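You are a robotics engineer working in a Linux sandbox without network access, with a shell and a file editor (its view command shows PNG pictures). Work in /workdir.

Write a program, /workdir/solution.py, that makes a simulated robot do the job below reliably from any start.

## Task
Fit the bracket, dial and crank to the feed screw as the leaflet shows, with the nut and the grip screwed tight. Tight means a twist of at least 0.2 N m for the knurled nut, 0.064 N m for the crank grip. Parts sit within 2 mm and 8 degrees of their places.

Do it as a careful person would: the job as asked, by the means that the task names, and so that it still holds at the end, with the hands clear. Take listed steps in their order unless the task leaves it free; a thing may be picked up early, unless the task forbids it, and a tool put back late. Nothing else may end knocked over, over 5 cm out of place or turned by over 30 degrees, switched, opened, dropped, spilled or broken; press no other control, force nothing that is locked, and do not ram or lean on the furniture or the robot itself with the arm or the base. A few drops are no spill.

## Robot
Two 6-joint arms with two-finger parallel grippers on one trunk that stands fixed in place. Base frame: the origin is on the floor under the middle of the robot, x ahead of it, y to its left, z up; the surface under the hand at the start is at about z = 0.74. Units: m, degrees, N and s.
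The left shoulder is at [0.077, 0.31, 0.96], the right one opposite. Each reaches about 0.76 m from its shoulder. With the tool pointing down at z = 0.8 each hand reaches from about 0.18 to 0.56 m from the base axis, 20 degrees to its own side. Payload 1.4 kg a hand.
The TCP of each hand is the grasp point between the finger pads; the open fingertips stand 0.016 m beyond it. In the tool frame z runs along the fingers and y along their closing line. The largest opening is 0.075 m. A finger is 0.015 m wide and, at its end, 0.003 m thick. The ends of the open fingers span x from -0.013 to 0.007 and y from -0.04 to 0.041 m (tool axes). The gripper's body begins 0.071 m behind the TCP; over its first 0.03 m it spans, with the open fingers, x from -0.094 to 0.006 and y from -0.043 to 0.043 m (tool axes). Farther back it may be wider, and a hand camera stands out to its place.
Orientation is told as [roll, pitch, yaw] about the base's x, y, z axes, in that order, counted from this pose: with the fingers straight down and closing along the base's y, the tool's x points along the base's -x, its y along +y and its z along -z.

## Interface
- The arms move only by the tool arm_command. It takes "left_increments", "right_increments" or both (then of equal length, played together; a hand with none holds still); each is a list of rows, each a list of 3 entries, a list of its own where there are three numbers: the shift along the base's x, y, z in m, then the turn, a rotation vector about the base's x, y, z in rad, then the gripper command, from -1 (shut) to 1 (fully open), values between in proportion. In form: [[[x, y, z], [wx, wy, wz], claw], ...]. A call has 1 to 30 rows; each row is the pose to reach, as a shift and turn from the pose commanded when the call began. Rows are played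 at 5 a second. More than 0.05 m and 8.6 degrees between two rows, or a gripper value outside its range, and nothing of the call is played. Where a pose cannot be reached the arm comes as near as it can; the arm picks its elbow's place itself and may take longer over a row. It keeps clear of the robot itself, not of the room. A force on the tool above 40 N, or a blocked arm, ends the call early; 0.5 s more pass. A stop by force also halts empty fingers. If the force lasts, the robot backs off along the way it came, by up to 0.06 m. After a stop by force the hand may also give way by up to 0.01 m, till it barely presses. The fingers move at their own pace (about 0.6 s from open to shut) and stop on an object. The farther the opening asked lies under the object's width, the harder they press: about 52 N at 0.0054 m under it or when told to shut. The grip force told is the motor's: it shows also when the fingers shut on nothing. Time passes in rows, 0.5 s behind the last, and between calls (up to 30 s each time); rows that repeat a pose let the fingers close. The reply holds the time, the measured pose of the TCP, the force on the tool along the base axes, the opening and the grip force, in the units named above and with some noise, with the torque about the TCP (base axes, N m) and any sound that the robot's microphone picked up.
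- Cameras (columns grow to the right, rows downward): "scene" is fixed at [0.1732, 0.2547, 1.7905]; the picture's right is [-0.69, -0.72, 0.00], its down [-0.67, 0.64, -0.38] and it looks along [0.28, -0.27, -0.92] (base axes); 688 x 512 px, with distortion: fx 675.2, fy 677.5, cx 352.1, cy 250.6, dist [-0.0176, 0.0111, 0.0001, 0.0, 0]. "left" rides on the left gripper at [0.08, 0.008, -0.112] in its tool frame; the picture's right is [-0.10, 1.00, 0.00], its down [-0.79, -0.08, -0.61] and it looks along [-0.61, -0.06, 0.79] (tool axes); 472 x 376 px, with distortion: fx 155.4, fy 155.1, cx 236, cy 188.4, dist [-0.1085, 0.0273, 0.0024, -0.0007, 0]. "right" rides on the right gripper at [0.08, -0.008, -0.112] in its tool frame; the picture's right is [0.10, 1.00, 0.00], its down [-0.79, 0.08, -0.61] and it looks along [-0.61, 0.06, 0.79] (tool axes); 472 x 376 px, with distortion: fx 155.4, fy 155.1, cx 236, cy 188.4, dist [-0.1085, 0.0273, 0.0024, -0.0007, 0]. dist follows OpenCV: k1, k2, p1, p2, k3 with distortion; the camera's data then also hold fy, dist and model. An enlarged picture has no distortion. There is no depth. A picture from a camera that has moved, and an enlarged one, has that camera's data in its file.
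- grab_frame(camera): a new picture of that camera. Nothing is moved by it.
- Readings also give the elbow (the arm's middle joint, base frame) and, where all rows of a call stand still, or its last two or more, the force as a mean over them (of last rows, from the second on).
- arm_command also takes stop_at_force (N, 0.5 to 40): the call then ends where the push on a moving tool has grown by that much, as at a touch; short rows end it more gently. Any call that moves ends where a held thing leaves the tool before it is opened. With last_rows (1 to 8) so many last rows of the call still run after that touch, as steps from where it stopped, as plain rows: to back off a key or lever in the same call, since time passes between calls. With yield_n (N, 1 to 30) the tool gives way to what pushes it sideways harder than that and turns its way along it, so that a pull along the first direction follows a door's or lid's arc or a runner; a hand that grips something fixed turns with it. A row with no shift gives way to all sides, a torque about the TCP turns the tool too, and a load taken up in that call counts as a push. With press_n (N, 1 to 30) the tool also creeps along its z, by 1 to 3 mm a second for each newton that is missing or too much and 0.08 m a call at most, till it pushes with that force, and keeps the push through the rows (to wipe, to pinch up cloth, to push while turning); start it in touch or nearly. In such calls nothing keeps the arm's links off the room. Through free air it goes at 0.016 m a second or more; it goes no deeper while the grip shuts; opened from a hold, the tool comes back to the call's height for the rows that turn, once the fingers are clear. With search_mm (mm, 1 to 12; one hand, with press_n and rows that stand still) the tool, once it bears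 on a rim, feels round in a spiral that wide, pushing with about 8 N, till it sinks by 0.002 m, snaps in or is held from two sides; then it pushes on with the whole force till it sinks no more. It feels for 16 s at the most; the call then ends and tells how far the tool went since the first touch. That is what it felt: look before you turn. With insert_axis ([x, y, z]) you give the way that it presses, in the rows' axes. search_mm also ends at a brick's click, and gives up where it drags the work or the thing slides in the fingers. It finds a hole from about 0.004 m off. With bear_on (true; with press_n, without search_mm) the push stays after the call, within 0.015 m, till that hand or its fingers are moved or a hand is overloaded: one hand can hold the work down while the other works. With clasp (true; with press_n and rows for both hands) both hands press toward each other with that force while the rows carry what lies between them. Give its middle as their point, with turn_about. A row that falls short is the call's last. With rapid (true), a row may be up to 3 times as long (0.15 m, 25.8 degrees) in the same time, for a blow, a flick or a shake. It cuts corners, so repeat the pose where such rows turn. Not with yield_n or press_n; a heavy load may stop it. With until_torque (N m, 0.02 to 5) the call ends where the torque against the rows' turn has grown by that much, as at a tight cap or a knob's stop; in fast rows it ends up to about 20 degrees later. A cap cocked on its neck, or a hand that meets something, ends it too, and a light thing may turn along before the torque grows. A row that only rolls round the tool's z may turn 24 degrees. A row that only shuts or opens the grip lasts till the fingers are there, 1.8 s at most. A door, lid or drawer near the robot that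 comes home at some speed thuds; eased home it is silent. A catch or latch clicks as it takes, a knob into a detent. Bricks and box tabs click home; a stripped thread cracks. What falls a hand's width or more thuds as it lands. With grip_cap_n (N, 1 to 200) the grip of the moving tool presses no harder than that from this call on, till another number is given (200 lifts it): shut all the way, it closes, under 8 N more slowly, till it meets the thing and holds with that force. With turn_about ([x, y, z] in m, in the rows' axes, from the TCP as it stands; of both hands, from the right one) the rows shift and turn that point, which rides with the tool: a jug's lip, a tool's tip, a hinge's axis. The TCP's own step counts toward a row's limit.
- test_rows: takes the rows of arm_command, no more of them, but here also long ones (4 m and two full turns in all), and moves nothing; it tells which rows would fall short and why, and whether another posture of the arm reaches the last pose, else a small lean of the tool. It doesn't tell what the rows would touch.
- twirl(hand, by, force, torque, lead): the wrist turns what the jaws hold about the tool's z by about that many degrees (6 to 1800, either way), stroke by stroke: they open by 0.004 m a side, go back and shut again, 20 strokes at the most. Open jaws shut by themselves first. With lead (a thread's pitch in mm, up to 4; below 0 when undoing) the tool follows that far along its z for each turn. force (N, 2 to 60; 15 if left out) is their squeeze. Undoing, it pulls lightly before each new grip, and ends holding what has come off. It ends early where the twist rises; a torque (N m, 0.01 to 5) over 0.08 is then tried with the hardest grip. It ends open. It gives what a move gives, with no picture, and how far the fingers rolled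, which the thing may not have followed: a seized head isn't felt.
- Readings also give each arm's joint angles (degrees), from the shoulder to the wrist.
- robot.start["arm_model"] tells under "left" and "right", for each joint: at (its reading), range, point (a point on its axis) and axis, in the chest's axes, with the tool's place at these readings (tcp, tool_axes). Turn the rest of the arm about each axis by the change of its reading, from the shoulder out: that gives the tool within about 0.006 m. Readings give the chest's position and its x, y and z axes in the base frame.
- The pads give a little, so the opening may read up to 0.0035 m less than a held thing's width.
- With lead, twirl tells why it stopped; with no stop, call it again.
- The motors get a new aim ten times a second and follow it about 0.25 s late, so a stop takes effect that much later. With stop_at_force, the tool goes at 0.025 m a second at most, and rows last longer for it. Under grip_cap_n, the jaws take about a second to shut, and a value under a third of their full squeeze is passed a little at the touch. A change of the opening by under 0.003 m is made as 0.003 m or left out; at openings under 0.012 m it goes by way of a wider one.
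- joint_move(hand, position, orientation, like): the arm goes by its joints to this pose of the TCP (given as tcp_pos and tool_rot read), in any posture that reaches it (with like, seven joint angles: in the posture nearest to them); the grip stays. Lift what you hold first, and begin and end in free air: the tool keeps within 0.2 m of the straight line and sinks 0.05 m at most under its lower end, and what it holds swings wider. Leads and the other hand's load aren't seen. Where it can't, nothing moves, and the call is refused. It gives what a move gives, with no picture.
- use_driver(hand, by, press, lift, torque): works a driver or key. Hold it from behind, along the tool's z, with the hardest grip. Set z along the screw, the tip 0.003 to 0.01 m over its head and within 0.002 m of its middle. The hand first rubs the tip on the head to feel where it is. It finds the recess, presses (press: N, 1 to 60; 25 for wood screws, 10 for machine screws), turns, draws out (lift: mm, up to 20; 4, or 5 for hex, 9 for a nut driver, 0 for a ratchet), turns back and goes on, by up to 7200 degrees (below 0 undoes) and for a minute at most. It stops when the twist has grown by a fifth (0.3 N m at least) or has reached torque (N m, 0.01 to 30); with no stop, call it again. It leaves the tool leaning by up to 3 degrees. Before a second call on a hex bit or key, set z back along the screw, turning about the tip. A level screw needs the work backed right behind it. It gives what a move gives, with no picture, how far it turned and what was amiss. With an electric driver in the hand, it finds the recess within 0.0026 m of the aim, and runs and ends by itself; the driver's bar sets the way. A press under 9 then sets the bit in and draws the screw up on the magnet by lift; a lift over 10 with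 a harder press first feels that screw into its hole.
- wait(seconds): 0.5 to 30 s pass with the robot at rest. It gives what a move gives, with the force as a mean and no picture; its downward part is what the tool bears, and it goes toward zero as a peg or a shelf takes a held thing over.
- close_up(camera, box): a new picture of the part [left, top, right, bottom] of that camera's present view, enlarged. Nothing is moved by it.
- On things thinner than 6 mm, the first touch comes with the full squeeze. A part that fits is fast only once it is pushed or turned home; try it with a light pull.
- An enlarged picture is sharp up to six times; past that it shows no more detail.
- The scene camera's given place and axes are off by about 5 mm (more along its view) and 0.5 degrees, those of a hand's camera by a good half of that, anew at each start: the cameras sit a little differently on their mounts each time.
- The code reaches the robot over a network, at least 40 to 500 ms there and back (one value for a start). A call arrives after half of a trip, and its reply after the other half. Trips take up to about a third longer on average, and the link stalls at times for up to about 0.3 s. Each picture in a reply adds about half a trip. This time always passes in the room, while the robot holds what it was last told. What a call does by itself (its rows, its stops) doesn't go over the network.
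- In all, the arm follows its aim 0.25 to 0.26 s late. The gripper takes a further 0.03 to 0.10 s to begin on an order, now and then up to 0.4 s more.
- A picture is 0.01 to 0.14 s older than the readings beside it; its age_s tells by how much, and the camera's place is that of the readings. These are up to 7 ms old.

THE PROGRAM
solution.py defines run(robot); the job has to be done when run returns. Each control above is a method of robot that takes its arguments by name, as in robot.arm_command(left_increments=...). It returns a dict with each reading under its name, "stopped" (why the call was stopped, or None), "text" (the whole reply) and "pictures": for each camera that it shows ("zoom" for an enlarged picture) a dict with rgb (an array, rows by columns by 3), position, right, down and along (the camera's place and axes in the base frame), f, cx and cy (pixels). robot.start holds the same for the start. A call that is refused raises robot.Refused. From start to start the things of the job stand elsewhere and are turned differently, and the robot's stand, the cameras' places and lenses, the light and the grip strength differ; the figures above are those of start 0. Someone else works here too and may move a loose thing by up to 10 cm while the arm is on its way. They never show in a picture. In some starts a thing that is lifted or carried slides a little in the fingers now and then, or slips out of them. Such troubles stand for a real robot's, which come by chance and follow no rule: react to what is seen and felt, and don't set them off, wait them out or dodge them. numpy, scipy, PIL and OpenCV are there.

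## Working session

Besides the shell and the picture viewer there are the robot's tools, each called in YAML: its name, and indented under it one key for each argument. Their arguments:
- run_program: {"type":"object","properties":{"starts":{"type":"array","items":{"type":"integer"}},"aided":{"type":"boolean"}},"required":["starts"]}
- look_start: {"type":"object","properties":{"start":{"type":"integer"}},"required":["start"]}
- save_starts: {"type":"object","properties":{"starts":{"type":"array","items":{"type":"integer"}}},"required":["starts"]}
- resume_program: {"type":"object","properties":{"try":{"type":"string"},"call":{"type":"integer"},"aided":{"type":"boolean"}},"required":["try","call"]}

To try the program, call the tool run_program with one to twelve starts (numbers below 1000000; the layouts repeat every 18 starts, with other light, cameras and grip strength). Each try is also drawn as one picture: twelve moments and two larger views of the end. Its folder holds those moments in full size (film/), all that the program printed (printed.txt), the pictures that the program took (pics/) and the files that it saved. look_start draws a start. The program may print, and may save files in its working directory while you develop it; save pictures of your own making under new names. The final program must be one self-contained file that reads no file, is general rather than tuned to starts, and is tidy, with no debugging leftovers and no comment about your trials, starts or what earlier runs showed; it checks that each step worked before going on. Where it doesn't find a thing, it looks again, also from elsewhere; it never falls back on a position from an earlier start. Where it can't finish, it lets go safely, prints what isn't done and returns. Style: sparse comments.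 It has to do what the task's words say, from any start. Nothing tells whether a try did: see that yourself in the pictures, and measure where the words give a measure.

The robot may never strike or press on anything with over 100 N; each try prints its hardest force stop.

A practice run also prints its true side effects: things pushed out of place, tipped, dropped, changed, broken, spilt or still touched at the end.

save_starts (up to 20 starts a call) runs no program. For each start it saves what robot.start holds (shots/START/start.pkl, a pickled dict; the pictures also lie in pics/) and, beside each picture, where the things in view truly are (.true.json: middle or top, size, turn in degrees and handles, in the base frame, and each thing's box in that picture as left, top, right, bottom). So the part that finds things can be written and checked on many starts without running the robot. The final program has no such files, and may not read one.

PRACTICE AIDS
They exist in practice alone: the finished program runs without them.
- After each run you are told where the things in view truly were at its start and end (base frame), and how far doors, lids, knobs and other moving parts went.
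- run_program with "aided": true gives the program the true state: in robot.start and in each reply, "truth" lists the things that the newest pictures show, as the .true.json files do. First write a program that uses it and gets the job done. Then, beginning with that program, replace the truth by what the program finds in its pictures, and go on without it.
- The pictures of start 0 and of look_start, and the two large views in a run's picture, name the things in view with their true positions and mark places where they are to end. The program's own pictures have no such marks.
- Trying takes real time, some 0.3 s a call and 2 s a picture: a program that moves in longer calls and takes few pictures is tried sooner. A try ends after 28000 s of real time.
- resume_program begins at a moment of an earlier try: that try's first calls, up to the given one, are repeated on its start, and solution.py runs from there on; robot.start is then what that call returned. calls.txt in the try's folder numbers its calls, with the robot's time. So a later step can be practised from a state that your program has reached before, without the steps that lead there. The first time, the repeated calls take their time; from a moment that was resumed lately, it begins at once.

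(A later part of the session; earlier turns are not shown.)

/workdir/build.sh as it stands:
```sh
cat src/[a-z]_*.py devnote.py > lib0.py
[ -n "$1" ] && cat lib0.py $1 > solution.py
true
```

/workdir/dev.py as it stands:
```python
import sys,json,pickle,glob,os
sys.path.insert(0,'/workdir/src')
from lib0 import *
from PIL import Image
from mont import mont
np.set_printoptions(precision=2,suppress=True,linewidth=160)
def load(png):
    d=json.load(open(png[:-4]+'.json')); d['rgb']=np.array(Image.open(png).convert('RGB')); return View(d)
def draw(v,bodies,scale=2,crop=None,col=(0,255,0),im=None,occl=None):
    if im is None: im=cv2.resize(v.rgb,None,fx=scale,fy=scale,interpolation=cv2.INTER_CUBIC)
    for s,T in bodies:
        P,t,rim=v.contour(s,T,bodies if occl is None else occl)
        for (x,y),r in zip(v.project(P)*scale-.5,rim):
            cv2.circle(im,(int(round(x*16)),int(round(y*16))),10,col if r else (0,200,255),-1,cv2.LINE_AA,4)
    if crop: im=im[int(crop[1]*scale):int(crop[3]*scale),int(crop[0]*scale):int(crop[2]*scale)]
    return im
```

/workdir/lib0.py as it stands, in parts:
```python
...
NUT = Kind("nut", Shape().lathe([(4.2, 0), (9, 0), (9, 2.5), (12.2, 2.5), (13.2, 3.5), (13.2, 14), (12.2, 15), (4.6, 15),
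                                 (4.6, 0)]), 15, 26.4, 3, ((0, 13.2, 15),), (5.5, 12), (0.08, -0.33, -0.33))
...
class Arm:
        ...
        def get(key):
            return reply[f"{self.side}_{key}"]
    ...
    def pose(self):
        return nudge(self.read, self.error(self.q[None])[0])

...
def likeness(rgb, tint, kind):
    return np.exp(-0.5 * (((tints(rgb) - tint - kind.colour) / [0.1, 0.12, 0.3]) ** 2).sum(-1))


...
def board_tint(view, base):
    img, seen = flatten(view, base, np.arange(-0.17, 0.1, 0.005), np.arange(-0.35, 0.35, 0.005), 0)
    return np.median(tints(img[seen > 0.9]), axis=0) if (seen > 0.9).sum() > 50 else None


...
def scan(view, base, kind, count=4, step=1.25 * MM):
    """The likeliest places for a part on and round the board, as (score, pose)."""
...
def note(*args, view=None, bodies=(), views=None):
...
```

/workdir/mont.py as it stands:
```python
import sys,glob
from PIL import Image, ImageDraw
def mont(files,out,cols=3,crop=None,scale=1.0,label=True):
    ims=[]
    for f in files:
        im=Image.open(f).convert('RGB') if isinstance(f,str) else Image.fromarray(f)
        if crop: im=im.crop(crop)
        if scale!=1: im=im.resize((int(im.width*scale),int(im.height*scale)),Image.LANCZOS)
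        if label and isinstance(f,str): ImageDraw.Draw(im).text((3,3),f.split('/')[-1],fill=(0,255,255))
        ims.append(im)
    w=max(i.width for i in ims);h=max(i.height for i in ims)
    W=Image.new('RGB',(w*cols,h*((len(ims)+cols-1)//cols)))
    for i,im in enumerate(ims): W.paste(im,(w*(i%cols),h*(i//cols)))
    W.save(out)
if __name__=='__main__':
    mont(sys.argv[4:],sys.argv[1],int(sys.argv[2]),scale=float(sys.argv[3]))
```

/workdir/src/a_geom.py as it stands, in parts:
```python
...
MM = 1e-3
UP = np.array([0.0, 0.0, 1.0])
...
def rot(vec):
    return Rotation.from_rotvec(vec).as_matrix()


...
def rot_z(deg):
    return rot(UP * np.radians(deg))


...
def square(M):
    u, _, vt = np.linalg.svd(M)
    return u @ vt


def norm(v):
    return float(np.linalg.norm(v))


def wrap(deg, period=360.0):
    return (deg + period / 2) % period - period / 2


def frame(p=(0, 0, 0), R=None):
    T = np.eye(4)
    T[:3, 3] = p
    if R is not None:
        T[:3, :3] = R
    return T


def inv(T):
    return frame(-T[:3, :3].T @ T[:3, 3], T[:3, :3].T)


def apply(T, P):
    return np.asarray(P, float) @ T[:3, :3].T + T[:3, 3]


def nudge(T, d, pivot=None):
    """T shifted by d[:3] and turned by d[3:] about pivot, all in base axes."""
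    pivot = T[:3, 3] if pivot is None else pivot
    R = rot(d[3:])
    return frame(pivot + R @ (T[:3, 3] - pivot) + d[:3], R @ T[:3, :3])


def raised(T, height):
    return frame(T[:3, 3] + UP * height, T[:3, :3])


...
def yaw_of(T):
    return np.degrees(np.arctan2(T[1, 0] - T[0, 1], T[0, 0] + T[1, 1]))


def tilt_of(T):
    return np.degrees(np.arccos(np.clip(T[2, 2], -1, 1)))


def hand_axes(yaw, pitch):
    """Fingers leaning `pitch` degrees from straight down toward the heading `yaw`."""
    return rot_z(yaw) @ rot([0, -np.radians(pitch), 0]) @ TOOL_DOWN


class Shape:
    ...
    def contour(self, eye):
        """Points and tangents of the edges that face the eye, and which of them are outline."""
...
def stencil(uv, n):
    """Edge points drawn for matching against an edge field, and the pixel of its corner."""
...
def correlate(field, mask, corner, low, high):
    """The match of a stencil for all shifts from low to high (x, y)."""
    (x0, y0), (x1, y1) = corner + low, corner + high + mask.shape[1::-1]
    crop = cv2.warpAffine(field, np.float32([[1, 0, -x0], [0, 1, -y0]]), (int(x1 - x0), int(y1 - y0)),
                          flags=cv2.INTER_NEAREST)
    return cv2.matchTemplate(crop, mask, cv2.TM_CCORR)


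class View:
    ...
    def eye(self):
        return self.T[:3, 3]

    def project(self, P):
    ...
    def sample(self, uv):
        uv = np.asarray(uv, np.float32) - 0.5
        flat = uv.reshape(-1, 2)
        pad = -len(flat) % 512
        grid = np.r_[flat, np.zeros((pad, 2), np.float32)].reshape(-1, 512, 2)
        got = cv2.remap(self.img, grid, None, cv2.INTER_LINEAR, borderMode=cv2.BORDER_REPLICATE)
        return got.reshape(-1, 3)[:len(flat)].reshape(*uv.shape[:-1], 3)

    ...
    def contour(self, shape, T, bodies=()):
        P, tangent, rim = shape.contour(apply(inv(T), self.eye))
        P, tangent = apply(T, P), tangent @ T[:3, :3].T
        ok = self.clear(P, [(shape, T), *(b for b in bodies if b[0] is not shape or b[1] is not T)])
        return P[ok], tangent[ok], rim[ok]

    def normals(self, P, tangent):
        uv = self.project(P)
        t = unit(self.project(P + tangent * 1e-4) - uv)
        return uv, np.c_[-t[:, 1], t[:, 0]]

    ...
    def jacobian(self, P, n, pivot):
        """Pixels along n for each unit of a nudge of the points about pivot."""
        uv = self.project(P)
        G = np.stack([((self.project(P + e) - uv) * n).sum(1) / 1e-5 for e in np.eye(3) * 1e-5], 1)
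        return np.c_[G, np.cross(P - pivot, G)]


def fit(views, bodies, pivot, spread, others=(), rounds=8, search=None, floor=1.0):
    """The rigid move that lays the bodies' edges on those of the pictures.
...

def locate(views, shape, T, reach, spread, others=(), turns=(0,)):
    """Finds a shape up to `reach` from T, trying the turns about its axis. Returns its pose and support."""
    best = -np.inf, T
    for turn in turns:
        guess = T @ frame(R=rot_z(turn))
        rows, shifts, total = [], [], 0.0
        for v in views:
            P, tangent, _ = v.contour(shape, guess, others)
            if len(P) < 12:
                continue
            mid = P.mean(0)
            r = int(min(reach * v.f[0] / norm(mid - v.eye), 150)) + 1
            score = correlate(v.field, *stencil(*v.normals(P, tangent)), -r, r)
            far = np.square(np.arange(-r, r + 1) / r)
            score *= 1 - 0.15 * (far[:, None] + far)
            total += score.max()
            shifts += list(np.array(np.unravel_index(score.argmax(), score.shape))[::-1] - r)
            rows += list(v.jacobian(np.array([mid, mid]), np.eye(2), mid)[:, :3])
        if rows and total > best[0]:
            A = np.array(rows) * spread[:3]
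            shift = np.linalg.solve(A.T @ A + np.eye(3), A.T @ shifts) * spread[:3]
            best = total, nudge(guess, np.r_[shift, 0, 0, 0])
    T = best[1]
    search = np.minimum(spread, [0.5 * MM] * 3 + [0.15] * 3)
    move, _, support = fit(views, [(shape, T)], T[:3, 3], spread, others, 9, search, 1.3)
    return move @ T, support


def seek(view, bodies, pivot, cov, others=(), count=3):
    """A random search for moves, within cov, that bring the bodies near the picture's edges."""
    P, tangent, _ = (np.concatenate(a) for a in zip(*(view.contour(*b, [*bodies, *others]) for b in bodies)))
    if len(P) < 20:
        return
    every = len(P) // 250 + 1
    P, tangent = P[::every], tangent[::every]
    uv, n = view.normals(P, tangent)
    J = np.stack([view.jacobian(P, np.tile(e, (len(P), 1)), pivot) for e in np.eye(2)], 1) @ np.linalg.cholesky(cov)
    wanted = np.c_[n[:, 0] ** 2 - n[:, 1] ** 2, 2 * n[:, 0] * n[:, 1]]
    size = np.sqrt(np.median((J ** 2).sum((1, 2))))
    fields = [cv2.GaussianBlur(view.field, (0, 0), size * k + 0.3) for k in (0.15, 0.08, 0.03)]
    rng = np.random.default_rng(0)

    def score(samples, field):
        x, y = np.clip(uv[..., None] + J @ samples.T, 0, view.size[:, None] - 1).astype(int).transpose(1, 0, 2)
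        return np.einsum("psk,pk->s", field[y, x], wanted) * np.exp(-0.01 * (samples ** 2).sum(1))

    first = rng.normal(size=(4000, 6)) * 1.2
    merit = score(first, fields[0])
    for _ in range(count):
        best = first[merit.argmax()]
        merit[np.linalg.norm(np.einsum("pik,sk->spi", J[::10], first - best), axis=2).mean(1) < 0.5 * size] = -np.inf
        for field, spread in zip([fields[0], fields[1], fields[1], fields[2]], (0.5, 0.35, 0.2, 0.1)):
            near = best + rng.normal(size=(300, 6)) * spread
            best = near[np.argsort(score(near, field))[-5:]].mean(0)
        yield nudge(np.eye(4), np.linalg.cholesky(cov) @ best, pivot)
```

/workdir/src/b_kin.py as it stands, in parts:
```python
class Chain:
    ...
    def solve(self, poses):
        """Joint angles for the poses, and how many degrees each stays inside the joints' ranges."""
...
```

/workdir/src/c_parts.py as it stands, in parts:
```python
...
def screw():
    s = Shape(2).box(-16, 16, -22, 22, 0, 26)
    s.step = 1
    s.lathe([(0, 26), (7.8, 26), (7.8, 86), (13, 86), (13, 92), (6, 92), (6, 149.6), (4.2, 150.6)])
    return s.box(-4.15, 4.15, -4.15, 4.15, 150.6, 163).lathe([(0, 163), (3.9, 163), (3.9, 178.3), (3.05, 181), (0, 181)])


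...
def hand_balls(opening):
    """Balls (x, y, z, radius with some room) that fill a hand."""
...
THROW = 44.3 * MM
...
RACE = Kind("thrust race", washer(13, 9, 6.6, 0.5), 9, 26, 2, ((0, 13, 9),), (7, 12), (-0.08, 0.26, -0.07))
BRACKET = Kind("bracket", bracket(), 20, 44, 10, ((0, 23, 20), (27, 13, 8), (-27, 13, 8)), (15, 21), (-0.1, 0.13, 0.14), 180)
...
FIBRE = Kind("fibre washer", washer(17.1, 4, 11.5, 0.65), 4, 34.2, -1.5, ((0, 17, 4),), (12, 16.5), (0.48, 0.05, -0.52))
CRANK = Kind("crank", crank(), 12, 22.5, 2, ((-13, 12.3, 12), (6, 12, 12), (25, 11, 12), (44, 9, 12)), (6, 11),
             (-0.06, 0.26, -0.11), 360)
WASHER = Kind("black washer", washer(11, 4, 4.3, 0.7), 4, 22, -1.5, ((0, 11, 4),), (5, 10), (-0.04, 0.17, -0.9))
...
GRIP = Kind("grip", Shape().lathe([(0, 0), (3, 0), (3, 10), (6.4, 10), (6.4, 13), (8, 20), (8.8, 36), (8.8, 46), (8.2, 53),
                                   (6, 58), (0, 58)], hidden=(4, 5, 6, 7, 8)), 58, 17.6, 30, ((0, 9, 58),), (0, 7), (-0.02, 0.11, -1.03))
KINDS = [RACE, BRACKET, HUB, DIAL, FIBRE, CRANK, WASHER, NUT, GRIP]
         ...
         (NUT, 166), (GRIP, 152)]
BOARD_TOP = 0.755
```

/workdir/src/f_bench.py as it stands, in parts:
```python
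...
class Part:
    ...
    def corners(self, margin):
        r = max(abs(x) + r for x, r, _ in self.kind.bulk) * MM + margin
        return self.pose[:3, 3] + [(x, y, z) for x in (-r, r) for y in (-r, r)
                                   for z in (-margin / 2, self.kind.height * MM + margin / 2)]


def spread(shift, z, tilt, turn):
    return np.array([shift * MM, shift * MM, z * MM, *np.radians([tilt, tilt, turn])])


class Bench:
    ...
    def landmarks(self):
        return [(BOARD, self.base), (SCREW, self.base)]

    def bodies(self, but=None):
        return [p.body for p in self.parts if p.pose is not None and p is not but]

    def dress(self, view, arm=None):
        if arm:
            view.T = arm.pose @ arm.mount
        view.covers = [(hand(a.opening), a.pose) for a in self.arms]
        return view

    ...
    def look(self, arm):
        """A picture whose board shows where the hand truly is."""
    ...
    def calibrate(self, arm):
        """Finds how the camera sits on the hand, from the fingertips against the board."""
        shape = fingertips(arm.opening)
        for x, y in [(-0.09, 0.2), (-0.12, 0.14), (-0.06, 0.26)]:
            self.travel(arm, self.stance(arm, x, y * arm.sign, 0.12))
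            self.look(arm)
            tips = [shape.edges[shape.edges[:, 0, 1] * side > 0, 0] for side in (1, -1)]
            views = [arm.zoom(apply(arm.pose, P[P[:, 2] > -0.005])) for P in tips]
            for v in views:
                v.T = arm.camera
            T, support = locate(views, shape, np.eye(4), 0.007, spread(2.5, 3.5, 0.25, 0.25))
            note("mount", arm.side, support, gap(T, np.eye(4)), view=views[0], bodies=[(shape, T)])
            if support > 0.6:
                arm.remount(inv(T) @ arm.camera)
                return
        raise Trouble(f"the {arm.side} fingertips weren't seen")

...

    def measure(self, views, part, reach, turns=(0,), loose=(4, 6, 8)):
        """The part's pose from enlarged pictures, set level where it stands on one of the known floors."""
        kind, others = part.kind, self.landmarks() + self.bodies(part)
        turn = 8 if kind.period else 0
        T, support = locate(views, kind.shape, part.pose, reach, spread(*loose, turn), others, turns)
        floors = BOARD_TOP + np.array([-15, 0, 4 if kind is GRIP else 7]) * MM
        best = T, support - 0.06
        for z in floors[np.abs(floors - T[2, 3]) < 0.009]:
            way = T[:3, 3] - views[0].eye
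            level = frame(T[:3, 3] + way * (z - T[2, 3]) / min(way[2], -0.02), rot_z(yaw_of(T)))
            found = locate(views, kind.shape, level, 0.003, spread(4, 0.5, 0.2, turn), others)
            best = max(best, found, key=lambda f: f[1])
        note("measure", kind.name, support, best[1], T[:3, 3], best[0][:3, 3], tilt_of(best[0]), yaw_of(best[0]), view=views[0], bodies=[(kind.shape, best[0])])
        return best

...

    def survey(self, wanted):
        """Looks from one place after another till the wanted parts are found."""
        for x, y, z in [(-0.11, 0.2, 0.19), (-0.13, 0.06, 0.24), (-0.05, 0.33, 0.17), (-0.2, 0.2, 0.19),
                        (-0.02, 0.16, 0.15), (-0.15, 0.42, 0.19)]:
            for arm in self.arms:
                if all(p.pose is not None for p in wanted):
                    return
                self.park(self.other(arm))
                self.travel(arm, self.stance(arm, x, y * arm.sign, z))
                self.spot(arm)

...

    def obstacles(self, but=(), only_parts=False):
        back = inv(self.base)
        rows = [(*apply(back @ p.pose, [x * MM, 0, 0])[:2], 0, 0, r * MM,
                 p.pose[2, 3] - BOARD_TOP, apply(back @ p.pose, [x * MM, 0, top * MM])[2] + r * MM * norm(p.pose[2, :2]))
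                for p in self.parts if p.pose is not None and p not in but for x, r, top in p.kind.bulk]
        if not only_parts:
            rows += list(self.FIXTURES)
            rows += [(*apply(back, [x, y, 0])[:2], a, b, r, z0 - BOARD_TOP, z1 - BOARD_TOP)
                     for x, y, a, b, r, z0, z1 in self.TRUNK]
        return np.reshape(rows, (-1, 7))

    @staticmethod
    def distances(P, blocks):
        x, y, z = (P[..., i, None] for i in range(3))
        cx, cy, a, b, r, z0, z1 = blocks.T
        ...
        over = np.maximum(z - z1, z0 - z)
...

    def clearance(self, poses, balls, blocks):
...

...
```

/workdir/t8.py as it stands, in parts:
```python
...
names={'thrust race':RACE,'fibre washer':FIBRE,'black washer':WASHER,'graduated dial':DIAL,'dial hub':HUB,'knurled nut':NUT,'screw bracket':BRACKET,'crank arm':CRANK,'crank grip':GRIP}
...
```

View /workdir/pics/a.png

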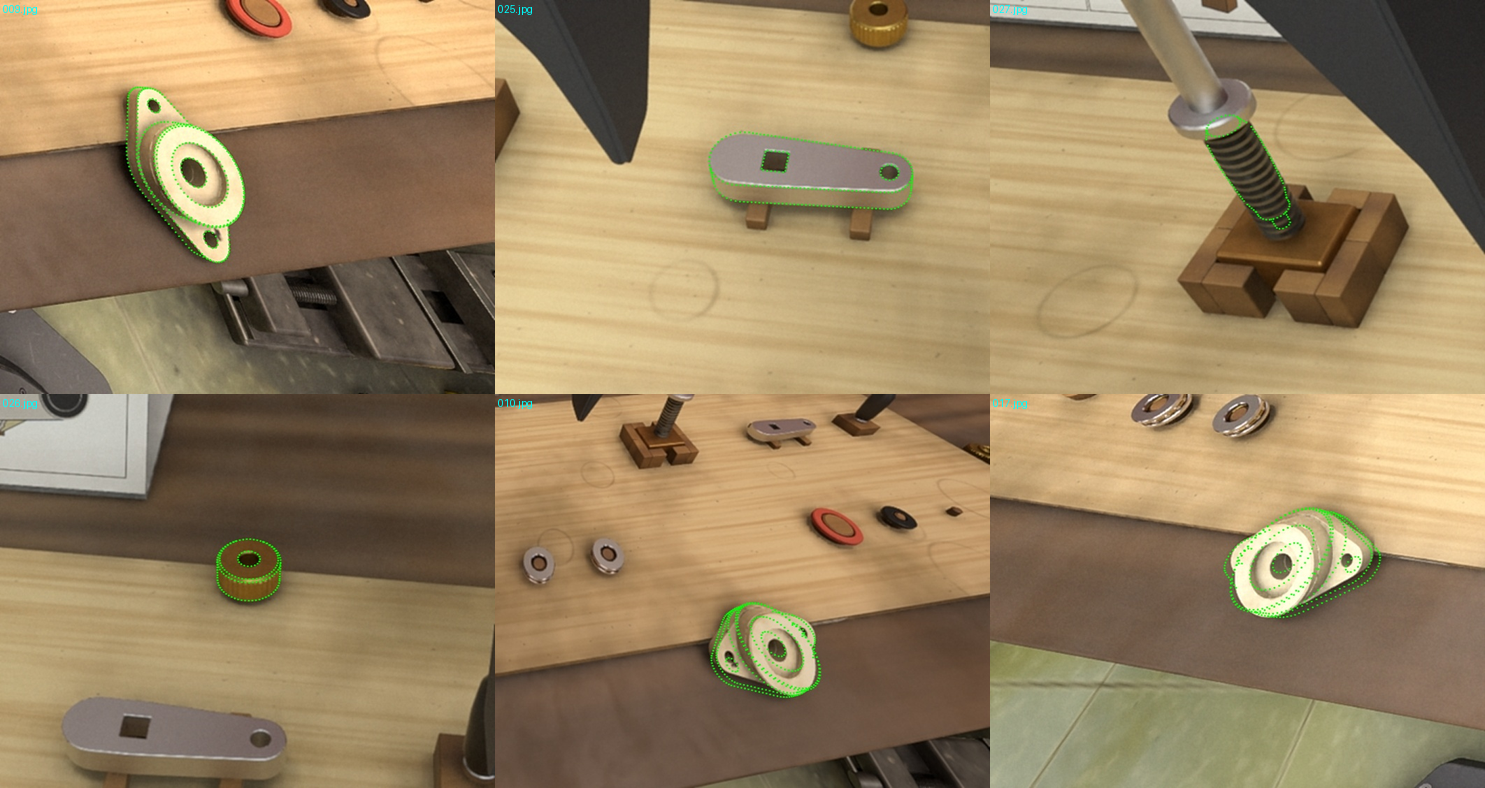

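```bash
cd /workdir && grep -ho '"screw bracket", "centre[^}]*"tilt": [0-9]*' shots/{10,16,17,2,4,11}/pics/*scene.true.json | sed 's/"size[^]]*\]//' ; grep -ho '"knurled nut", "centre[^}]*"tilt": [0-9]*' shots/12/pics/*.true.json | head -1
python3 - <<'EOF'
s=open('src/a_geom.py').read()
a=s.index("def locate(");b=s.index("def seek(")
s=s[:a]+'''def locate(views, shape, guesses, reach, spread, others=()):
    """Finds a shape up to `reach` from the best of the guesses. Returns its pose and support."""
    best = -np.inf, guesses[0]
    for guess in guesses:
        rows, shifts, total = [], [], 0.0
        for v in views:
            P, tangent, _ = v.contour(shape, guess, others)
            if len(P) < 12:
                continue
            mid = P.mean(0)
            r = int(min(reach * v.f[0] / norm(mid - v.eye), 150)) + 1
            score = correlate(v.field, *stencil(*v.normals(P, tangent)), -r, r)
            far = np.square(np.arange(-r, r + 1) / r)
            score *= 1 - 0.15 * (far[:, None] + far)
            total += score.max()
            shifts += list(np.array(np.unravel_index(score.argmax(), score.shape))[::-1] - r)
            rows += list(v.jacobian(np.array([mid, mid]), np.eye(2), mid)[:, :3])
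        if rows and total > best[0]:
            A = np.array(rows) * spread[:3]
            shift = np.linalg.solve(A.T @ A + np.eye(3), A.T @ shifts) * spread[:3]
            best = total, nudge(guess, np.r_[shift, 0, 0, 0])
    T = best[1]
    search = np.minimum(spread, [0.5 * MM] * 3 + [0.15] * 3)
    move, _, support = fit(views, [(shape, T)], T[:3, 3], spread, others, 9, search, 1.3)
    T = move @ T
    shown = max(len(v.contour(shape, T, others)[0]) / len(shape.contour(apply(inv(T), v.eye))[0]) for v in views)
    return T, support * min(1, shown / 0.3)


'''+s[b:]
open('src/a_geom.py','w').write(s)
s=open('src/f_bench.py').read()
a=s.index("    def measure(");b=s.index("    def survey(")
s=s[:a]+'''    def off_board(self, point):
        """How far outside the board's edge a point lies, and the way out."""
        x, y, _ = apply(inv(self.base), point)
        far, way = max([(-0.175 - x, (-1, 0)), (x - 0.105, (1, 0)), (y - 0.36, (0, 1)), (-0.36 - y, (0, -1))])
        return far, self.base[:3, :2] @ way

    def measure(self, view, part, reach, turns=(0,)):
        """A loose part's pose from an enlarged picture: level on one of the floors, or leaning on the board's edge."""
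        kind, others = part.kind, self.landmarks() + self.bodies(part)
        top = apply(part.pose, UP * kind.height * MM)
        turn, radius = 8 if kind.period else 0, kind.width / 2 * MM

        def along(z, R):
            at = view.eye + (top - view.eye) * (BOARD_TOP + (z + kind.height) * MM - view.eye[2]) / (top - view.eye)[2]
            return [frame(at, R @ rot_z(yaw_of(part.pose) + t)) @ frame(-UP * kind.height * MM) for t in turns]

        found = []
        for z in (-15, 0, 4 if kind is GRIP else 7):
            guesses = along(z, np.eye(3))
            far = self.off_board(guesses[0][:3, 3])[0]
            if far > 0 if z < 0 else far < 0.006:
                found.append(locate([view], kind.shape, guesses, reach, spread(8, 0.5, 0.2, turn), others))
        far, way = self.off_board(top)
        if -0.012 < far < 2 * radius + 0.01:
            for lean in (np.arange(12, 40, 12) if len(turns) > 1 or reach > 0.012 else [None]):
                guesses = along(-5, rot(np.cross(UP, way) * np.radians(lean))) if lean else [part.pose]
                T, support = locate([view], kind.shape, guesses, reach, spread(3, 3, 8, turn), others)
                found.append((T, support - 0.05))
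        T, support = max(found, key=lambda f: f[1], default=(part.pose, 0))
        note("measure", kind.name, [f[1] for f in found], apply(inv(self.base), T[:3, 3]), tilt_of(T), yaw_of(T), view=view, bodies=[(kind.shape, T)])
        return T, support

    def spot(self, arm):
        """Looks for the parts whose places aren't known, from where the arm is."""
        view = self.look(arm)
        missing = {p.kind for p in self.parts if p.pose is None}
        hints = [(score * (0.6 if kind in (GRIP, CRANK) else 1), kind, T) for kind in KINDS if kind in missing
                 for score, T in scan(view, self.base, kind) if score > 0.27]
        for score, kind, T in sorted(hints, key=lambda h: -h[0]):
            part = next((p for p in self.parts if p.kind is kind and p.pose is None), None)
            ray = apply(T, UP * kind.height * MM) - view.eye
            floor = view.eye + ray * (BOARD_TOP + MM - view.eye[2]) / ray[2]
            x = apply(inv(self.base), T[:3, 3])[0]
            if part is None or not -0.26 < x < 0.135 or not view.clear(floor[None], self.landmarks() + self.bodies())[0]:
                continue
            part.pose = T
            zoom = self.dress(arm.zoom(part.corners(0.02)))
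            turns = np.arange(0, kind.period, 15 if kind is BRACKET else 180) if kind.period else [0]
            part.pose, support = self.measure(zoom, part, 0.018, turns)
            a = np.arange(24) * np.pi / 12
            face = apply(part.pose, np.c_[np.cos(a), np.sin(a), 0 * a] * np.mean(kind.face) * MM + UP * kind.height * MM)
            colour = likeness(view.sample(view.project(face)), board_tint(view, self.base), kind).mean()
            note("spot", kind.name, score, support, colour)
            if support < 0.66 or colour < 0.1:
                part.pose = None

'''+s[b:]
s=s.replace("locate(views, shape, np.eye(4), 0.007","locate(views, shape, [np.eye(4)], 0.009")
s=s.replace('''    def obstacles(self, but=(), only_parts=False):
''','''    def obstacles(self, but=()):
''').replace('''        if not only_parts:
            rows += list(self.FIXTURES)
            rows += [(*apply(back, [x, y, 0])[:2], a, b, r, z0 - BOARD_TOP, z1 - BOARD_TOP)
                     for x, y, a, b, r, z0, z1 in self.TRUNK]
        return np.reshape(rows, (-1, 7))
''','''        rows += [(*apply(back, [x, y, 0])[:2], a, b, r, z0 - BOARD_TOP, z1 - BOARD_TOP)
                 for x, y, a, b, r, z0, z1 in self.TRUNK]
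        return np.r_[rows, self.FIXTURES]
''')
open('src/f_bench.py','w').write(s)
EOF
cat > src/g_plan.py <<'EOF'


def grasp(kind, yaw, pitch):
    """The tool in a part's frame, with the fingers' lowest corner just beyond the part's axis."""
    R = hand_axes(yaw, pitch)
    corner = rot_z(yaw) @ [(4 if kind.height > 24 else 1) * MM, 0, kind.hold * MM]
    if kind is CRANK:
        corner[0] += 16.5 * MM
    return frame(corner - R @ FINGER_CORNER, R)


@dataclass
class Plan:
    merit: float
    arm: Arm
    grasp: np.ndarray
    target: np.ndarray      # where the part is to go


class Planner(Bench):
    """Chooses hand, lean and heading by reach and room."""

    def ease(self, arm, poses, lift, opening, blocks):
        """How well the hand can be at each pose and lifted above it; 0 is just enough, 10 is plenty."""
        both = [*poses, *(raised(T, lift) for T in poses)]
        room = arm.room(both) - 3
        clear = self.clearance(both, hand_balls(opening), blocks)
        return np.minimum(np.minimum(room * 0.8, 10), np.where(clear < 0, clear / MM, 4 + clear / MM)).reshape(2, -1).min(0)

    def pick_ease(self, arm, part, pose, grasps):
        blocks = np.r_[self.obstacles([part]), self.SPINDLE]
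        return self.ease(arm, [pose @ G for G in grasps], 0.035, gape(part.kind), blocks)

    def seat(self, part, yaw=0):
        at = [0, -THROW, part.seat] if part.kind is GRIP else [0, 0, part.seat]
        return self.base @ frame(at, rot_z(yaw))

    def entry(self, part):
        """The height over the board at which a part's foot meets what it goes on."""
        return 0.162 if part.kind is GRIP else 0.181

    def plan(self, part, pose):
        """The best way to take the part from that pose straight to the screw."""
        kind = part.kind
        headings = np.arange(-120, 121, 10)
        blocks = self.obstacles([p for p in self.parts if p.fitted or p is part])
        best = Plan(-np.inf, None, None, None)
        for arm in self.arms:
            for pitch in (45, 40, 52):
                yaws = np.array([0, 180]) if kind is CRANK else headings - yaw_of(pose)
                picks = self.pick_ease(arm, part, pose, [grasp(kind, yaw, pitch) for yaw in yaws])
                for i in np.argsort(-picks)[:len(yaws) if kind is BRACKET else 2 if kind is CRANK else 1]:
                    if picks[i] < max(0, best.merit - 2):
                        break
                    G = grasp(kind, yaws[i], pitch)
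                    turns = np.array([90, -90]) if kind is BRACKET else headings - yaws[i]
                    targets = [self.seat(part, turn) for turn in turns]
                    places = self.ease(arm, [T @ G for T in targets], self.entry(part) + 0.02 - part.seat,
                                       gape(kind), blocks)
                    aside = np.abs(wrap(turns + yaws[i] + 35 * arm.sign))
                    merit = np.minimum(places, picks[i]) + 0.1 * (places + picks[i]) - 0.01 * aside - 0.05 * abs(pitch - 45)
                    if kind is CRANK:
                        merit = np.where(places > 0, merit - 0.06 * np.abs(wrap(turns + 90)) + 6, merit)
                    j = merit.argmax()
                    if places[j] >= 0 and merit[j] > best.merit:
                        best = Plan(merit[j], arm, G, targets[j])
        return best if best.arm else None

    def plan_ferry(self, part):
        """A way to set the part down on a free patch of the board from where it can go on."""
        kind = part.kind
        blocks = np.r_[self.obstacles([part]), self.SPINDLE]
        standing = blocks[blocks[:, 6] > MM]
        spots = np.array([(x, y, 0.004) for x in np.arange(-0.13, 0.07, 0.035) for y in np.arange(-0.3, 0.31, 0.035)])
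        size = max(abs(x) + r for x, r, _ in kind.bulk) * MM
        spots = spots[self.distances(spots, standing) > size + 0.012] * [1, 1, 0]
        picks = []
        for arm in self.arms:
            options = [(yaw, pitch) for pitch in (0, 15, 30, 45) for yaw in range(0, 360, 180 if kind is CRANK else 15)]
            grasps = [grasp(kind, *o) for o in options]
            ease = self.pick_ease(arm, part, part.pose, grasps)
            picks += [(ease[i], arm, options[i][0], grasps[i]) for i in np.argsort(-ease)[:3] if ease[i] >= 0]
        middle = min(self.arms, key=lambda a: norm(a.chain.root - self.base[:3, 3])).chain.root
        spots = sorted(apply(self.base, spots), key=lambda p: abs(norm((p - middle)[:2]) - 0.42) + 0.5 * norm(p - part.pose[:3, 3]))
        best = None
        for spot in spots[:30]:
            for ease, arm, yaw, G in sorted(picks, key=lambda p: -p[0])[:3]:
                targets = [frame(spot, rot_z(heading - yaw)) for heading in range(-100, 101, 20)]
                puts = self.pick_ease(arm, part, np.eye(4), [T @ G for T in targets])
                for i in np.argsort(-puts)[:6 if kind.period else 1]:
                    if puts[i] < 2 or best and min(puts[i], ease + 3) <= best.merit:
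                        break
                    onward = self.plan(part, targets[i])
                    if onward and (not best or min(puts[i], ease + 3, onward.merit) > best.merit):
                        best = Plan(min(puts[i], ease + 3, onward.merit), arm, G, targets[i])
                    if best and best.merit >= min(6, ease + 3):
                        return best
        return best


def gape(kind):
    """How wide the fingers open for a part, in mm."""
    return round(kind.width + 14)
EOF
sed -i 's/^BOARD_TOP = 0.755/BOARD_TOP = 0.755\nFINGER_CORNER = np.array([6.3, 0, 15.4]) * MM/' src/c_parts.py
cat > t10.py <<'EOF'
from dev import *
from t8 import names
import time
class Rb: pass
def bench(s,cls=Planner):
    rb=Rb();rb.start=pickle.load(open(f'shots/{s}/start.pkl','rb'));b=cls(rb);tr={}
    for f in glob.glob('shots/*/pics/*.true.json'):
        if int(f.split('/')[1])%18==s%18:
            for t in json.load(open(f))['things']: tr[t['name'],round(t['centre'][1],2)]=t
    tr=list(tr.values());bd=[t for t in tr if t['name']=='feed screw board'][0]
    b.base=frame([bd['centre'][0]+.035,bd['centre'][1],.755])
    hold={RACE:[(-.115,.11,.007),(-.115,.17,.007)],FIBRE:[(-.115,-.11,.007)],WASHER:[(-.115,-.175,.007)],CRANK:[(0,-.1485,.007)],GRIP:[(0,-.27,.004)]}
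    for p in b.parts:
        if p.kind in hold: p.pose=b.base@frame(hold[p.kind].pop(0),rot_z(-90));continue
        ts=[t for t in tr if names.get(t['name']) is p.kind]
        if not ts: print('no',p.kind.name);continue
        t=ts[0];R=rot([0,-np.radians(t['tilt']),0])@rot_z(t['yaw']);p.pose=frame(t['centre'],R)@frame([0,0,-p.kind.height/2e3])
    return b
def txt(pl,pose):
    hd=lambda T:np.degrees(np.arctan2(T[1,1],T[0,1]))-90
    return f"{pl.arm.side[0]}{pl.merit:.0f} p{np.degrees(np.arccos(-pl.grasp[2,2])):.0f} {wrap(hd(pose@pl.grasp)):.0f}>{wrap(hd(pl.target@pl.grasp)):.0f}"
if __name__=='__main__':
  for s in map(int,sys.argv[1:]) if sys.argv[1:] else range(18):
    b=bench(s);t0=time.time();out=[]
    for p in b.parts:
        if p.pose is None: continue
        pl=b.plan(p,p.pose);o=p.kind.name[:2].upper()+' '
        if not pl or pl.merit<1:
            f=b.plan_ferry(p)
            if f: o+='{'+txt(f,p.pose)+'}';p.pose=f.target;pl=b.plan(p,p.pose)
        out.append(o+(txt(pl,p.pose) if pl else 'NONE'));p.pose=b.seat(p,-90);p.fitted=True
    print(s,'|'.join(out),f'{time.time()-t0:.0f}s',flush=True)
EOF
sh build.sh; OMP_NUM_THREADS=1 python3 t10.py
```

```text
"screw bracket", "centre": [0.395, -0.065, 0.761], , "yaw": 95.0, "tilt": 32
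"screw bracket", "centre": [0.341, 0.2, 0.759], , "yaw": 120.0, "tilt": 24
"screw bracket", "centre": [0.289, 0.012, 0.761], , "yaw": -178.0, "tilt": 17
"screw bracket", "centre": [0.375, 0.254, 0.765], , "yaw": 32.0, "tilt": 0
"screw bracket", "centre": [0.309, 0.186, 0.765], , "yaw": -103.0, "tilt": 0
"screw bracket", "centre": [0.38, 0.252, 0.765], , "yaw": 77.0, "tilt": 0
"knurled nut", "centre": [0.307, 0.02, 0.762], "size": [0.026, 0.026, 0.015], "yaw": -23.0, "tilt": 0
0 TH l12 p45 -120>-40|BR l12 p45 10>-39|TH l12 p45 -120>-40|HU l12 p45 -90>-40|DI l10 p45 0>-40|FI r12 p45 70>30|CR r13 p45 90>90|BL r12 p45 70>30|NU r9 p45 40>30|GR r12 p45 -90>30 2s
1 TH l12 p45 -90>-40|BR l12 p45 0>-34|TH l12 p45 -50>-40|HU l12 p45 -60>-40|DI l10 p45 -60>-40|FI r12 p45 70>30|CR r12 p45 90>80|BL r12 p45 70>30|NU NONE|GR l12 p45 -60>-40 2sTraceback (most recent call last):
  File "/workdir/t10.py", line 24, in <module>
    b=bench(s);t0=time.time();out=[]
  File "/workdir/t10.py", line 10, in bench
    tr=list(tr.values());bd=[t for t in tr if t['name']=='feed screw board'][0]
                            ~~~~~~~~~~~~~~~~~~~~~~~~~~~~~~~~~~~~~~~~~~~~~~~~^^^
IndexError: list index out of range
```

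```bash
cd /workdir && python3 - <<'EOF'
s=open('t10.py').read()
s=s.replace("bd=[t for t in tr if t['name']=='feed screw board'][0]","").replace("b.base=frame([bd['centre'][0]+.035,bd['centre'][1],.755])","b.base=frame([*SS[s%18],.755])")
s=s.replace("class Rb","SS={}\nfor ks,v in {(0,4):(.48,-.085),(1,):(.48,.115),(2,6,7,13):(.53,-.035),(3,11):(.53,-.085),(5,):(.58,.015),(8,17):(.48,.015),(9,):(.53,.115),(10,):(.58,-.085),(12,):(.48,-.035),(14,):(.48,.065),(15,):(.53,.015),(16,):(.53,.065)}.items():\n    for k in ks: SS[k]=v\nclass Rb")
open('t10.py','w').write(s)
s=open('src/g_plan.py').read()
s=s.replace('''        blocks = np.r_[self.obstacles([part]), self.SPINDLE]
        return self.ease(arm, [pose @ G for G in grasps], 0.035, gape(part.kind), blocks)''','''        poses = [pose @ G for G in grasps]
        aside = np.array([abs(wrap(heading_of(T) - bearing(T[:3, 3] - arm.chain.root))) for T in poses])
        ease = self.ease(arm, poses, 0.035, gape(part.kind), np.r_[self.obstacles([part]), self.SPINDLE])
        return ease * (1 - aside / 600)''')
open('src/g_plan.py','w').write(s)
s=open('src/a_geom.py').read()
s=s.replace('''def tilt_of(''','''def bearing(v):
    return np.degrees(np.arctan2(v[1], v[0]))


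def heading_of(tool):
    return wrap(bearing(tool[:3, 1]) - 90)


def tilt_of(''')
open('src/a_geom.py','w').write(s)
EOF
sh build.sh; cat > t11.py <<'EOF'
from t10 import *
b=bench(1);p=b.parts[8];print(p.pose[:3,3])
for a in b.arms:
  for pitch in(15,45):
    P=[p.pose@grasp(NUT,y-yaw_of(p.pose),pitch) for y in range(-120,121,20)]
    print(a.side,pitch,a.room(P).round(),b.clearance(P,hand_balls(40),b.obstacles([p]))*1e3)
EOF
python3 t11.py;  OMP_NUM_THREADS=1 python3 t10.py
```

```text
[ 0.27 -0.06  0.75]
left 15 [-631. -509. -474. -474. -490. -508. -528. -546. -552. -575. -599. -632. -586.] [-38. -38. -38. -38. -38. -38. -38. -38. -38. -38. -38. -38. -38.]
left 45 [-616. -481. -377. -369. -387. -407. -427. -437. -464. -481. -509. -541. -611.] [-38. -38. -38. -38. -38. -38. -38. -38. -38. -38. -38. -38. -38.]
right 15 [-566. -553. -540. -527. -515. -518. -543. -583. -641. -637. -632. -567. -526.] [-38. -38. -38. -38. -38. -38. -38. -38. -38. -38. -38. -38. -38.]
right 45 [-457. -444. -431. -417. -408. -422. -460. -631. -632. -617. -595. -357. -422.] [-38. -38. -38. -38. -38. -38. -38. -38. -38. -38. -38. -38. -38.]
0 TH l12 p45 -40>-40|BR r12 p45 40>-9|TH r12 p45 50>30|HU r12 p45 60>30|DI l10 p45 -10>-40|FI r12 p45 20>30|CR r12 p45 90>90|BL l12 p45 -60>-40|NU r9 p45 10>30|GR r12 p45 -10>30 2s
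1 TH r12 p45 60>30|BR l12 p45 -10>-44|TH l12 p40 0>-40|HU l12 p45 10>-40|DI l10 p45 20>-40|FI l11 p45 -40>-40|CR r12 p45 90>80|BL l12 p45 -50>-40|NU NONE|GR r12 p45 20>30 2s
2 TH l12 p45 -30>-40|BR l11 p45 -70>-12|TH r12 p45 50>30|HU l12 p45 -20>-40|DI l10 p45 0>-40|FI l12 p45 -50>-40|CR r12 p45 90>80|BL r11 p45 10>30|NU r9 p45 10>30|GR r12 p45 0>30 2s
3 TH r12 p45 40>30|BR l10 p52 40>-65|TH r12 p45 50>30|HU l12 p52 -10>-40|DI l9 p52 -20>-40|FI r11 p45 20>30|CR r12 p45 90>80|BL r11 p45 10>30|NU r9 p45 0>30|GR r12 p45 -10>30 2s
4 TH l12 p45 -40>-40|BR r12 p45 60>73|TH r12 p45 50>30|HU l12 p45 -10>-40|DI r10 p45 60>30|FI r12 p45 20>30|CR r12 p45 90>90|BL l12 p45 -60>-40|NU r9 p45 40>30|GR r12 p45 -10>30 2s
5 TH l12 p45 -20>-40|BR l11 p45 -60>-23|TH l12 p45 -20>-40|HU l12 p45 -10>-30|DI l9 p45 -40>-40|FI l11 p45 -40>-40|CR r8 p45 90>60|BL l12 p45 -50>-40|NU r9 p52 0>30|GR r12 p45 0>30 2s
6 TH l12 p45 -30>-40|BR r11 p45 40>-17|TH r12 p45 50>30|HU l12 p45 0>-40|DI l10 p45 -10>-40|FI l12 p45 -50>-40|CR r12 p45 90>80|BL r11 p45 10>30|NU r9 p45 10>30|GR r12 p45 0>30 2s
7 TH l12 p45 -30>-40|BR r12 p45 40>-7|TH r12 p45 50>30|HU l12 p45 0>-40|DI l10 p45 -10>-40|FI l12 p45 -50>-40|CR r12 p45 90>80|BL r11 p45 10>30|NU r9 p45 40>30|GR r12 p45 0>30 2s
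8 TH l12 p45 -30>-40|BR r12 p45 50>65|TH l12 p45 -20>-40|HU l12 p45 0>-40|DI l10 p45 0>-40|FI l11 p45 -50>-40|CR r12 p45 90>90|BL l11 p45 -60>-40|NU l9 p45 -60>-40|GR r12 p45 10>30 2s
9 TH l12 p45 -10>-40|BR l12 p45 0>-14|TH l12 p45 0>-40|HU l12 p45 20>-40|DI l10 p45 20>-40|FI l12 p45 -40>-40|CR r10 p45 90>50|BL l11 p45 -50>-40|NU r9 p52 20>30|GR r12 p52 20>30 1s
10 TH r12 p45 40>30|BR r6 p45 67>65|TH r12 p45 40>30|HU l4 p52 -10>-40|DI r9 p52 40>30|FI r11 p45 10>30|CR {r3 p30 90>20}r12 p45 20>60|BL r11 p45 10>30|NU NONE|GR r12 p45 -10>30 2s
11 TH r12 p45 40>30|BR r12 p45 60>73|TH r12 p45 50>30|HU l12 p52 -10>-40|DI l9 p52 -10>-40|FI r11 p45 20>30|CR r12 p45 90>80|BL r11 p45 10>30|NU r9 p45 40>30|GR r12 p45 -10>30 2s
12 TH r12 p45 50>30|BR l11 p45 10>-83|TH l12 p45 -30>-40|HU l12 p45 0>-40|DI r10 p45 60>30|FI r11 p45 30>30|CR r12 p45 90>90|BL l12 p45 -60>-40|NU l8 p45 -50>-40|GR r12 p45 0>30 2s
13 TH l12 p45 -30>-40|BR l12 p45 -10>-59|TH r12 p45 50>30|HU l12 p45 0>-40|DI l10 p45 0>-40|FI l12 p45 -50>-40|CR r12 p45 90>80|BL r11 p45 10>30|NU r9 p45 -10>30|GR r12 p45 0>30 2s
14 TH l12 p45 -20>-40|BR l12 p45 10>-34|TH r12 p45 60>30|HU l12 p45 10>-40|DI l10 p45 0>-40|FI r12 p45 40>30|CR r12 p45 90>90|BL r11 p45 30>30|NU l9 p45 -50>-40|GR r12 p45 10>30 2s
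15 TH r12 p45 50>30|BR r12 p45 40>41|TH l12 p45 -20>-40|HU l12 p45 0>-40|DI l10 p45 0>-40|FI r12 p45 30>30|CR r11 p45 90>80|BL r12 p45 20>30|NU r9 p45 0>30|GR r12 p45 10>30 2s
16 TH l12 p45 -20>-40|BR r12 p45 68>40|TH l12 p45 -10>-40|HU l12 p45 0>-40|DI l10 p45 10>-40|FI l11 p45 -40>-40|CR r11 p45 90>70|BL l12 p45 -50>-40|NU r9 p45 30>30|GR r12 p45 10>30 2s
17 TH l12 p45 -30>-40|BR l11 p45 -69>18|TH l12 p45 -20>-40|HU l12 p45 10>-40|DI l10 p45 0>-40|FI l11 p45 -50>-40|CR r12 p45 90>90|BL l11 p45 -60>-40|NU r9 p45 10>30|GR r12 p45 10>30 2s
```

```bash
cd /workdir && for f in shots/*/pics/*.true.json; do python3 - "$f" <<'EOF'
import json,sys
for t in json.load(open(sys.argv[1]))['things']:
    if t['tilt']>3 and 'bracket' not in t['name'] and t['name']!='leaflet': print(sys.argv[1],t)
EOF
done; python3 mont.py pics/a.png 2 1 runs/012_start28/dbg/016.jpg; grep -n "measure nut" runs/012_start28/notes.txt
```

```text
shots/1/pics/000_left.true.json {'name': 'knurled nut', 'centre': [0.269, -0.056, 0.747], 'size': [0.026, 0.026, 0.015], 'yaw': 57.0, 'tilt': 180, 'foot_top_z': [0.74, 0.755], 'box': [70, 117, 86, 130]}
shots/1/pics/000_right.true.json {'name': 'knurled nut', 'centre': [0.269, -0.056, 0.747], 'size': [0.026, 0.026, 0.015], 'yaw': 57.0, 'tilt': 180, 'foot_top_z': [0.74, 0.755], 'box': [406, 31, 450, 68]}
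shots/1/pics/000_scene.true.json {'name': 'knurled nut', 'centre': [0.269, -0.056, 0.747], 'size': [0.026, 0.026, 0.015], 'yaw': 57.0, 'tilt': 180, 'foot_top_z': [0.74, 0.755]}
shots/10/pics/000_left.true.json {'name': 'knurled nut', 'centre': [0.528, -0.477, 0.747], 'size': [0.026, 0.026, 0.015], 'yaw': 59.0, 'tilt': 180, 'foot_top_z': [0.74, 0.755], 'box': [15, 216, 27, 222]}
shots/10/pics/000_right.true.json {'name': 'knurled nut', 'centre': [0.528, -0.477, 0.747], 'size': [0.026, 0.026, 0.015], 'yaw': 59.0, 'tilt': 180, 'foot_top_z': [0.74, 0.755], 'box': [225, 205, 232, 212]}
shots/10/pics/000_scene.true.json {'name': 'knurled nut', 'centre': [0.528, -0.477, 0.747], 'size': [0.026, 0.026, 0.015], 'yaw': 59.0, 'tilt': 180, 'foot_top_z': [0.74, 0.755], 'box': [421, 431, 439, 450]}
shots/1000/pics/000_left.true.json {'name': 'knurled nut', 'centre': [0.528, -0.477, 0.747], 'size': [0.026, 0.026, 0.015], 'yaw': 59.0, 'tilt': 180, 'foot_top_z': [0.74, 0.755], 'box': [12, 216, 25, 223]}
shots/1000/pics/000_right.true.json {'name': 'knurled nut', 'centre': [0.528, -0.477, 0.747], 'size': [0.026, 0.026, 0.015], 'yaw': 59.0, 'tilt': 180, 'foot_top_z': [0.74, 0.755], 'box': [223, 203, 230, 211]}
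shots/1000/pics/000_scene.true.json {'name': 'knurled nut', 'centre': [0.528, -0.477, 0.747], 'size': [0.026, 0.026, 0.015], 'yaw': 59.0, 'tilt': 180, 'foot_top_z': [0.74, 0.755], 'box': [368, 432, 388, 453]}
shots/19/pics/000_left.true.json {'name': 'knurled nut', 'centre': [0.269, -0.056, 0.747], 'size': [0.026, 0.026, 0.015], 'yaw': 57.0, 'tilt': 180, 'foot_top_z': [0.74, 0.755], 'box': [77, 102, 94, 116]}
shots/19/pics/000_right.true.json {'name': 'knurled nut', 'centre': [0.269, -0.056, 0.747], 'size': [0.026, 0.026, 0.015], 'yaw': 57.0, 'tilt': 180, 'foot_top_z': [0.74, 0.755], 'box': [395, 44, 431, 74]}
shots/19/pics/000_scene.true.json {'name': 'knurled nut', 'centre': [0.269, -0.056, 0.747], 'size': [0.026, 0.026, 0.015], 'yaw': 57.0, 'tilt': 180, 'foot_top_z': [0.74, 0.755]}
shots/28/pics/000_left.true.json {'name': 'knurled nut', 'centre': [0.528, -0.477, 0.747], 'size': [0.026, 0.026, 0.015], 'yaw': 59.0, 'tilt': 180, 'foot_top_z': [0.74, 0.755], 'box': [15, 217, 27, 224]}
shots/28/pics/000_right.true.json {'name': 'knurled nut', 'centre': [0.528, -0.477, 0.747], 'size': [0.026, 0.026, 0.015], 'yaw': 59.0, 'tilt': 180, 'foot_top_z': [0.74, 0.755], 'box': [137, 181, 147, 190]}
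shots/28/pics/000_scene.true.json {'name': 'knurled nut', 'centre': [0.528, -0.477, 0.747], 'size': [0.026, 0.026, 0.015], 'yaw': 59.0, 'tilt': 180, 'foot_top_z': [0.74, 0.755], 'box': [410, 428, 428, 448]}
39:6s measure nut 0.542 0.572 [514.3 -464.0 756.3] [515.1 -465.1 755.0] 0.021 -0.022 #18
```

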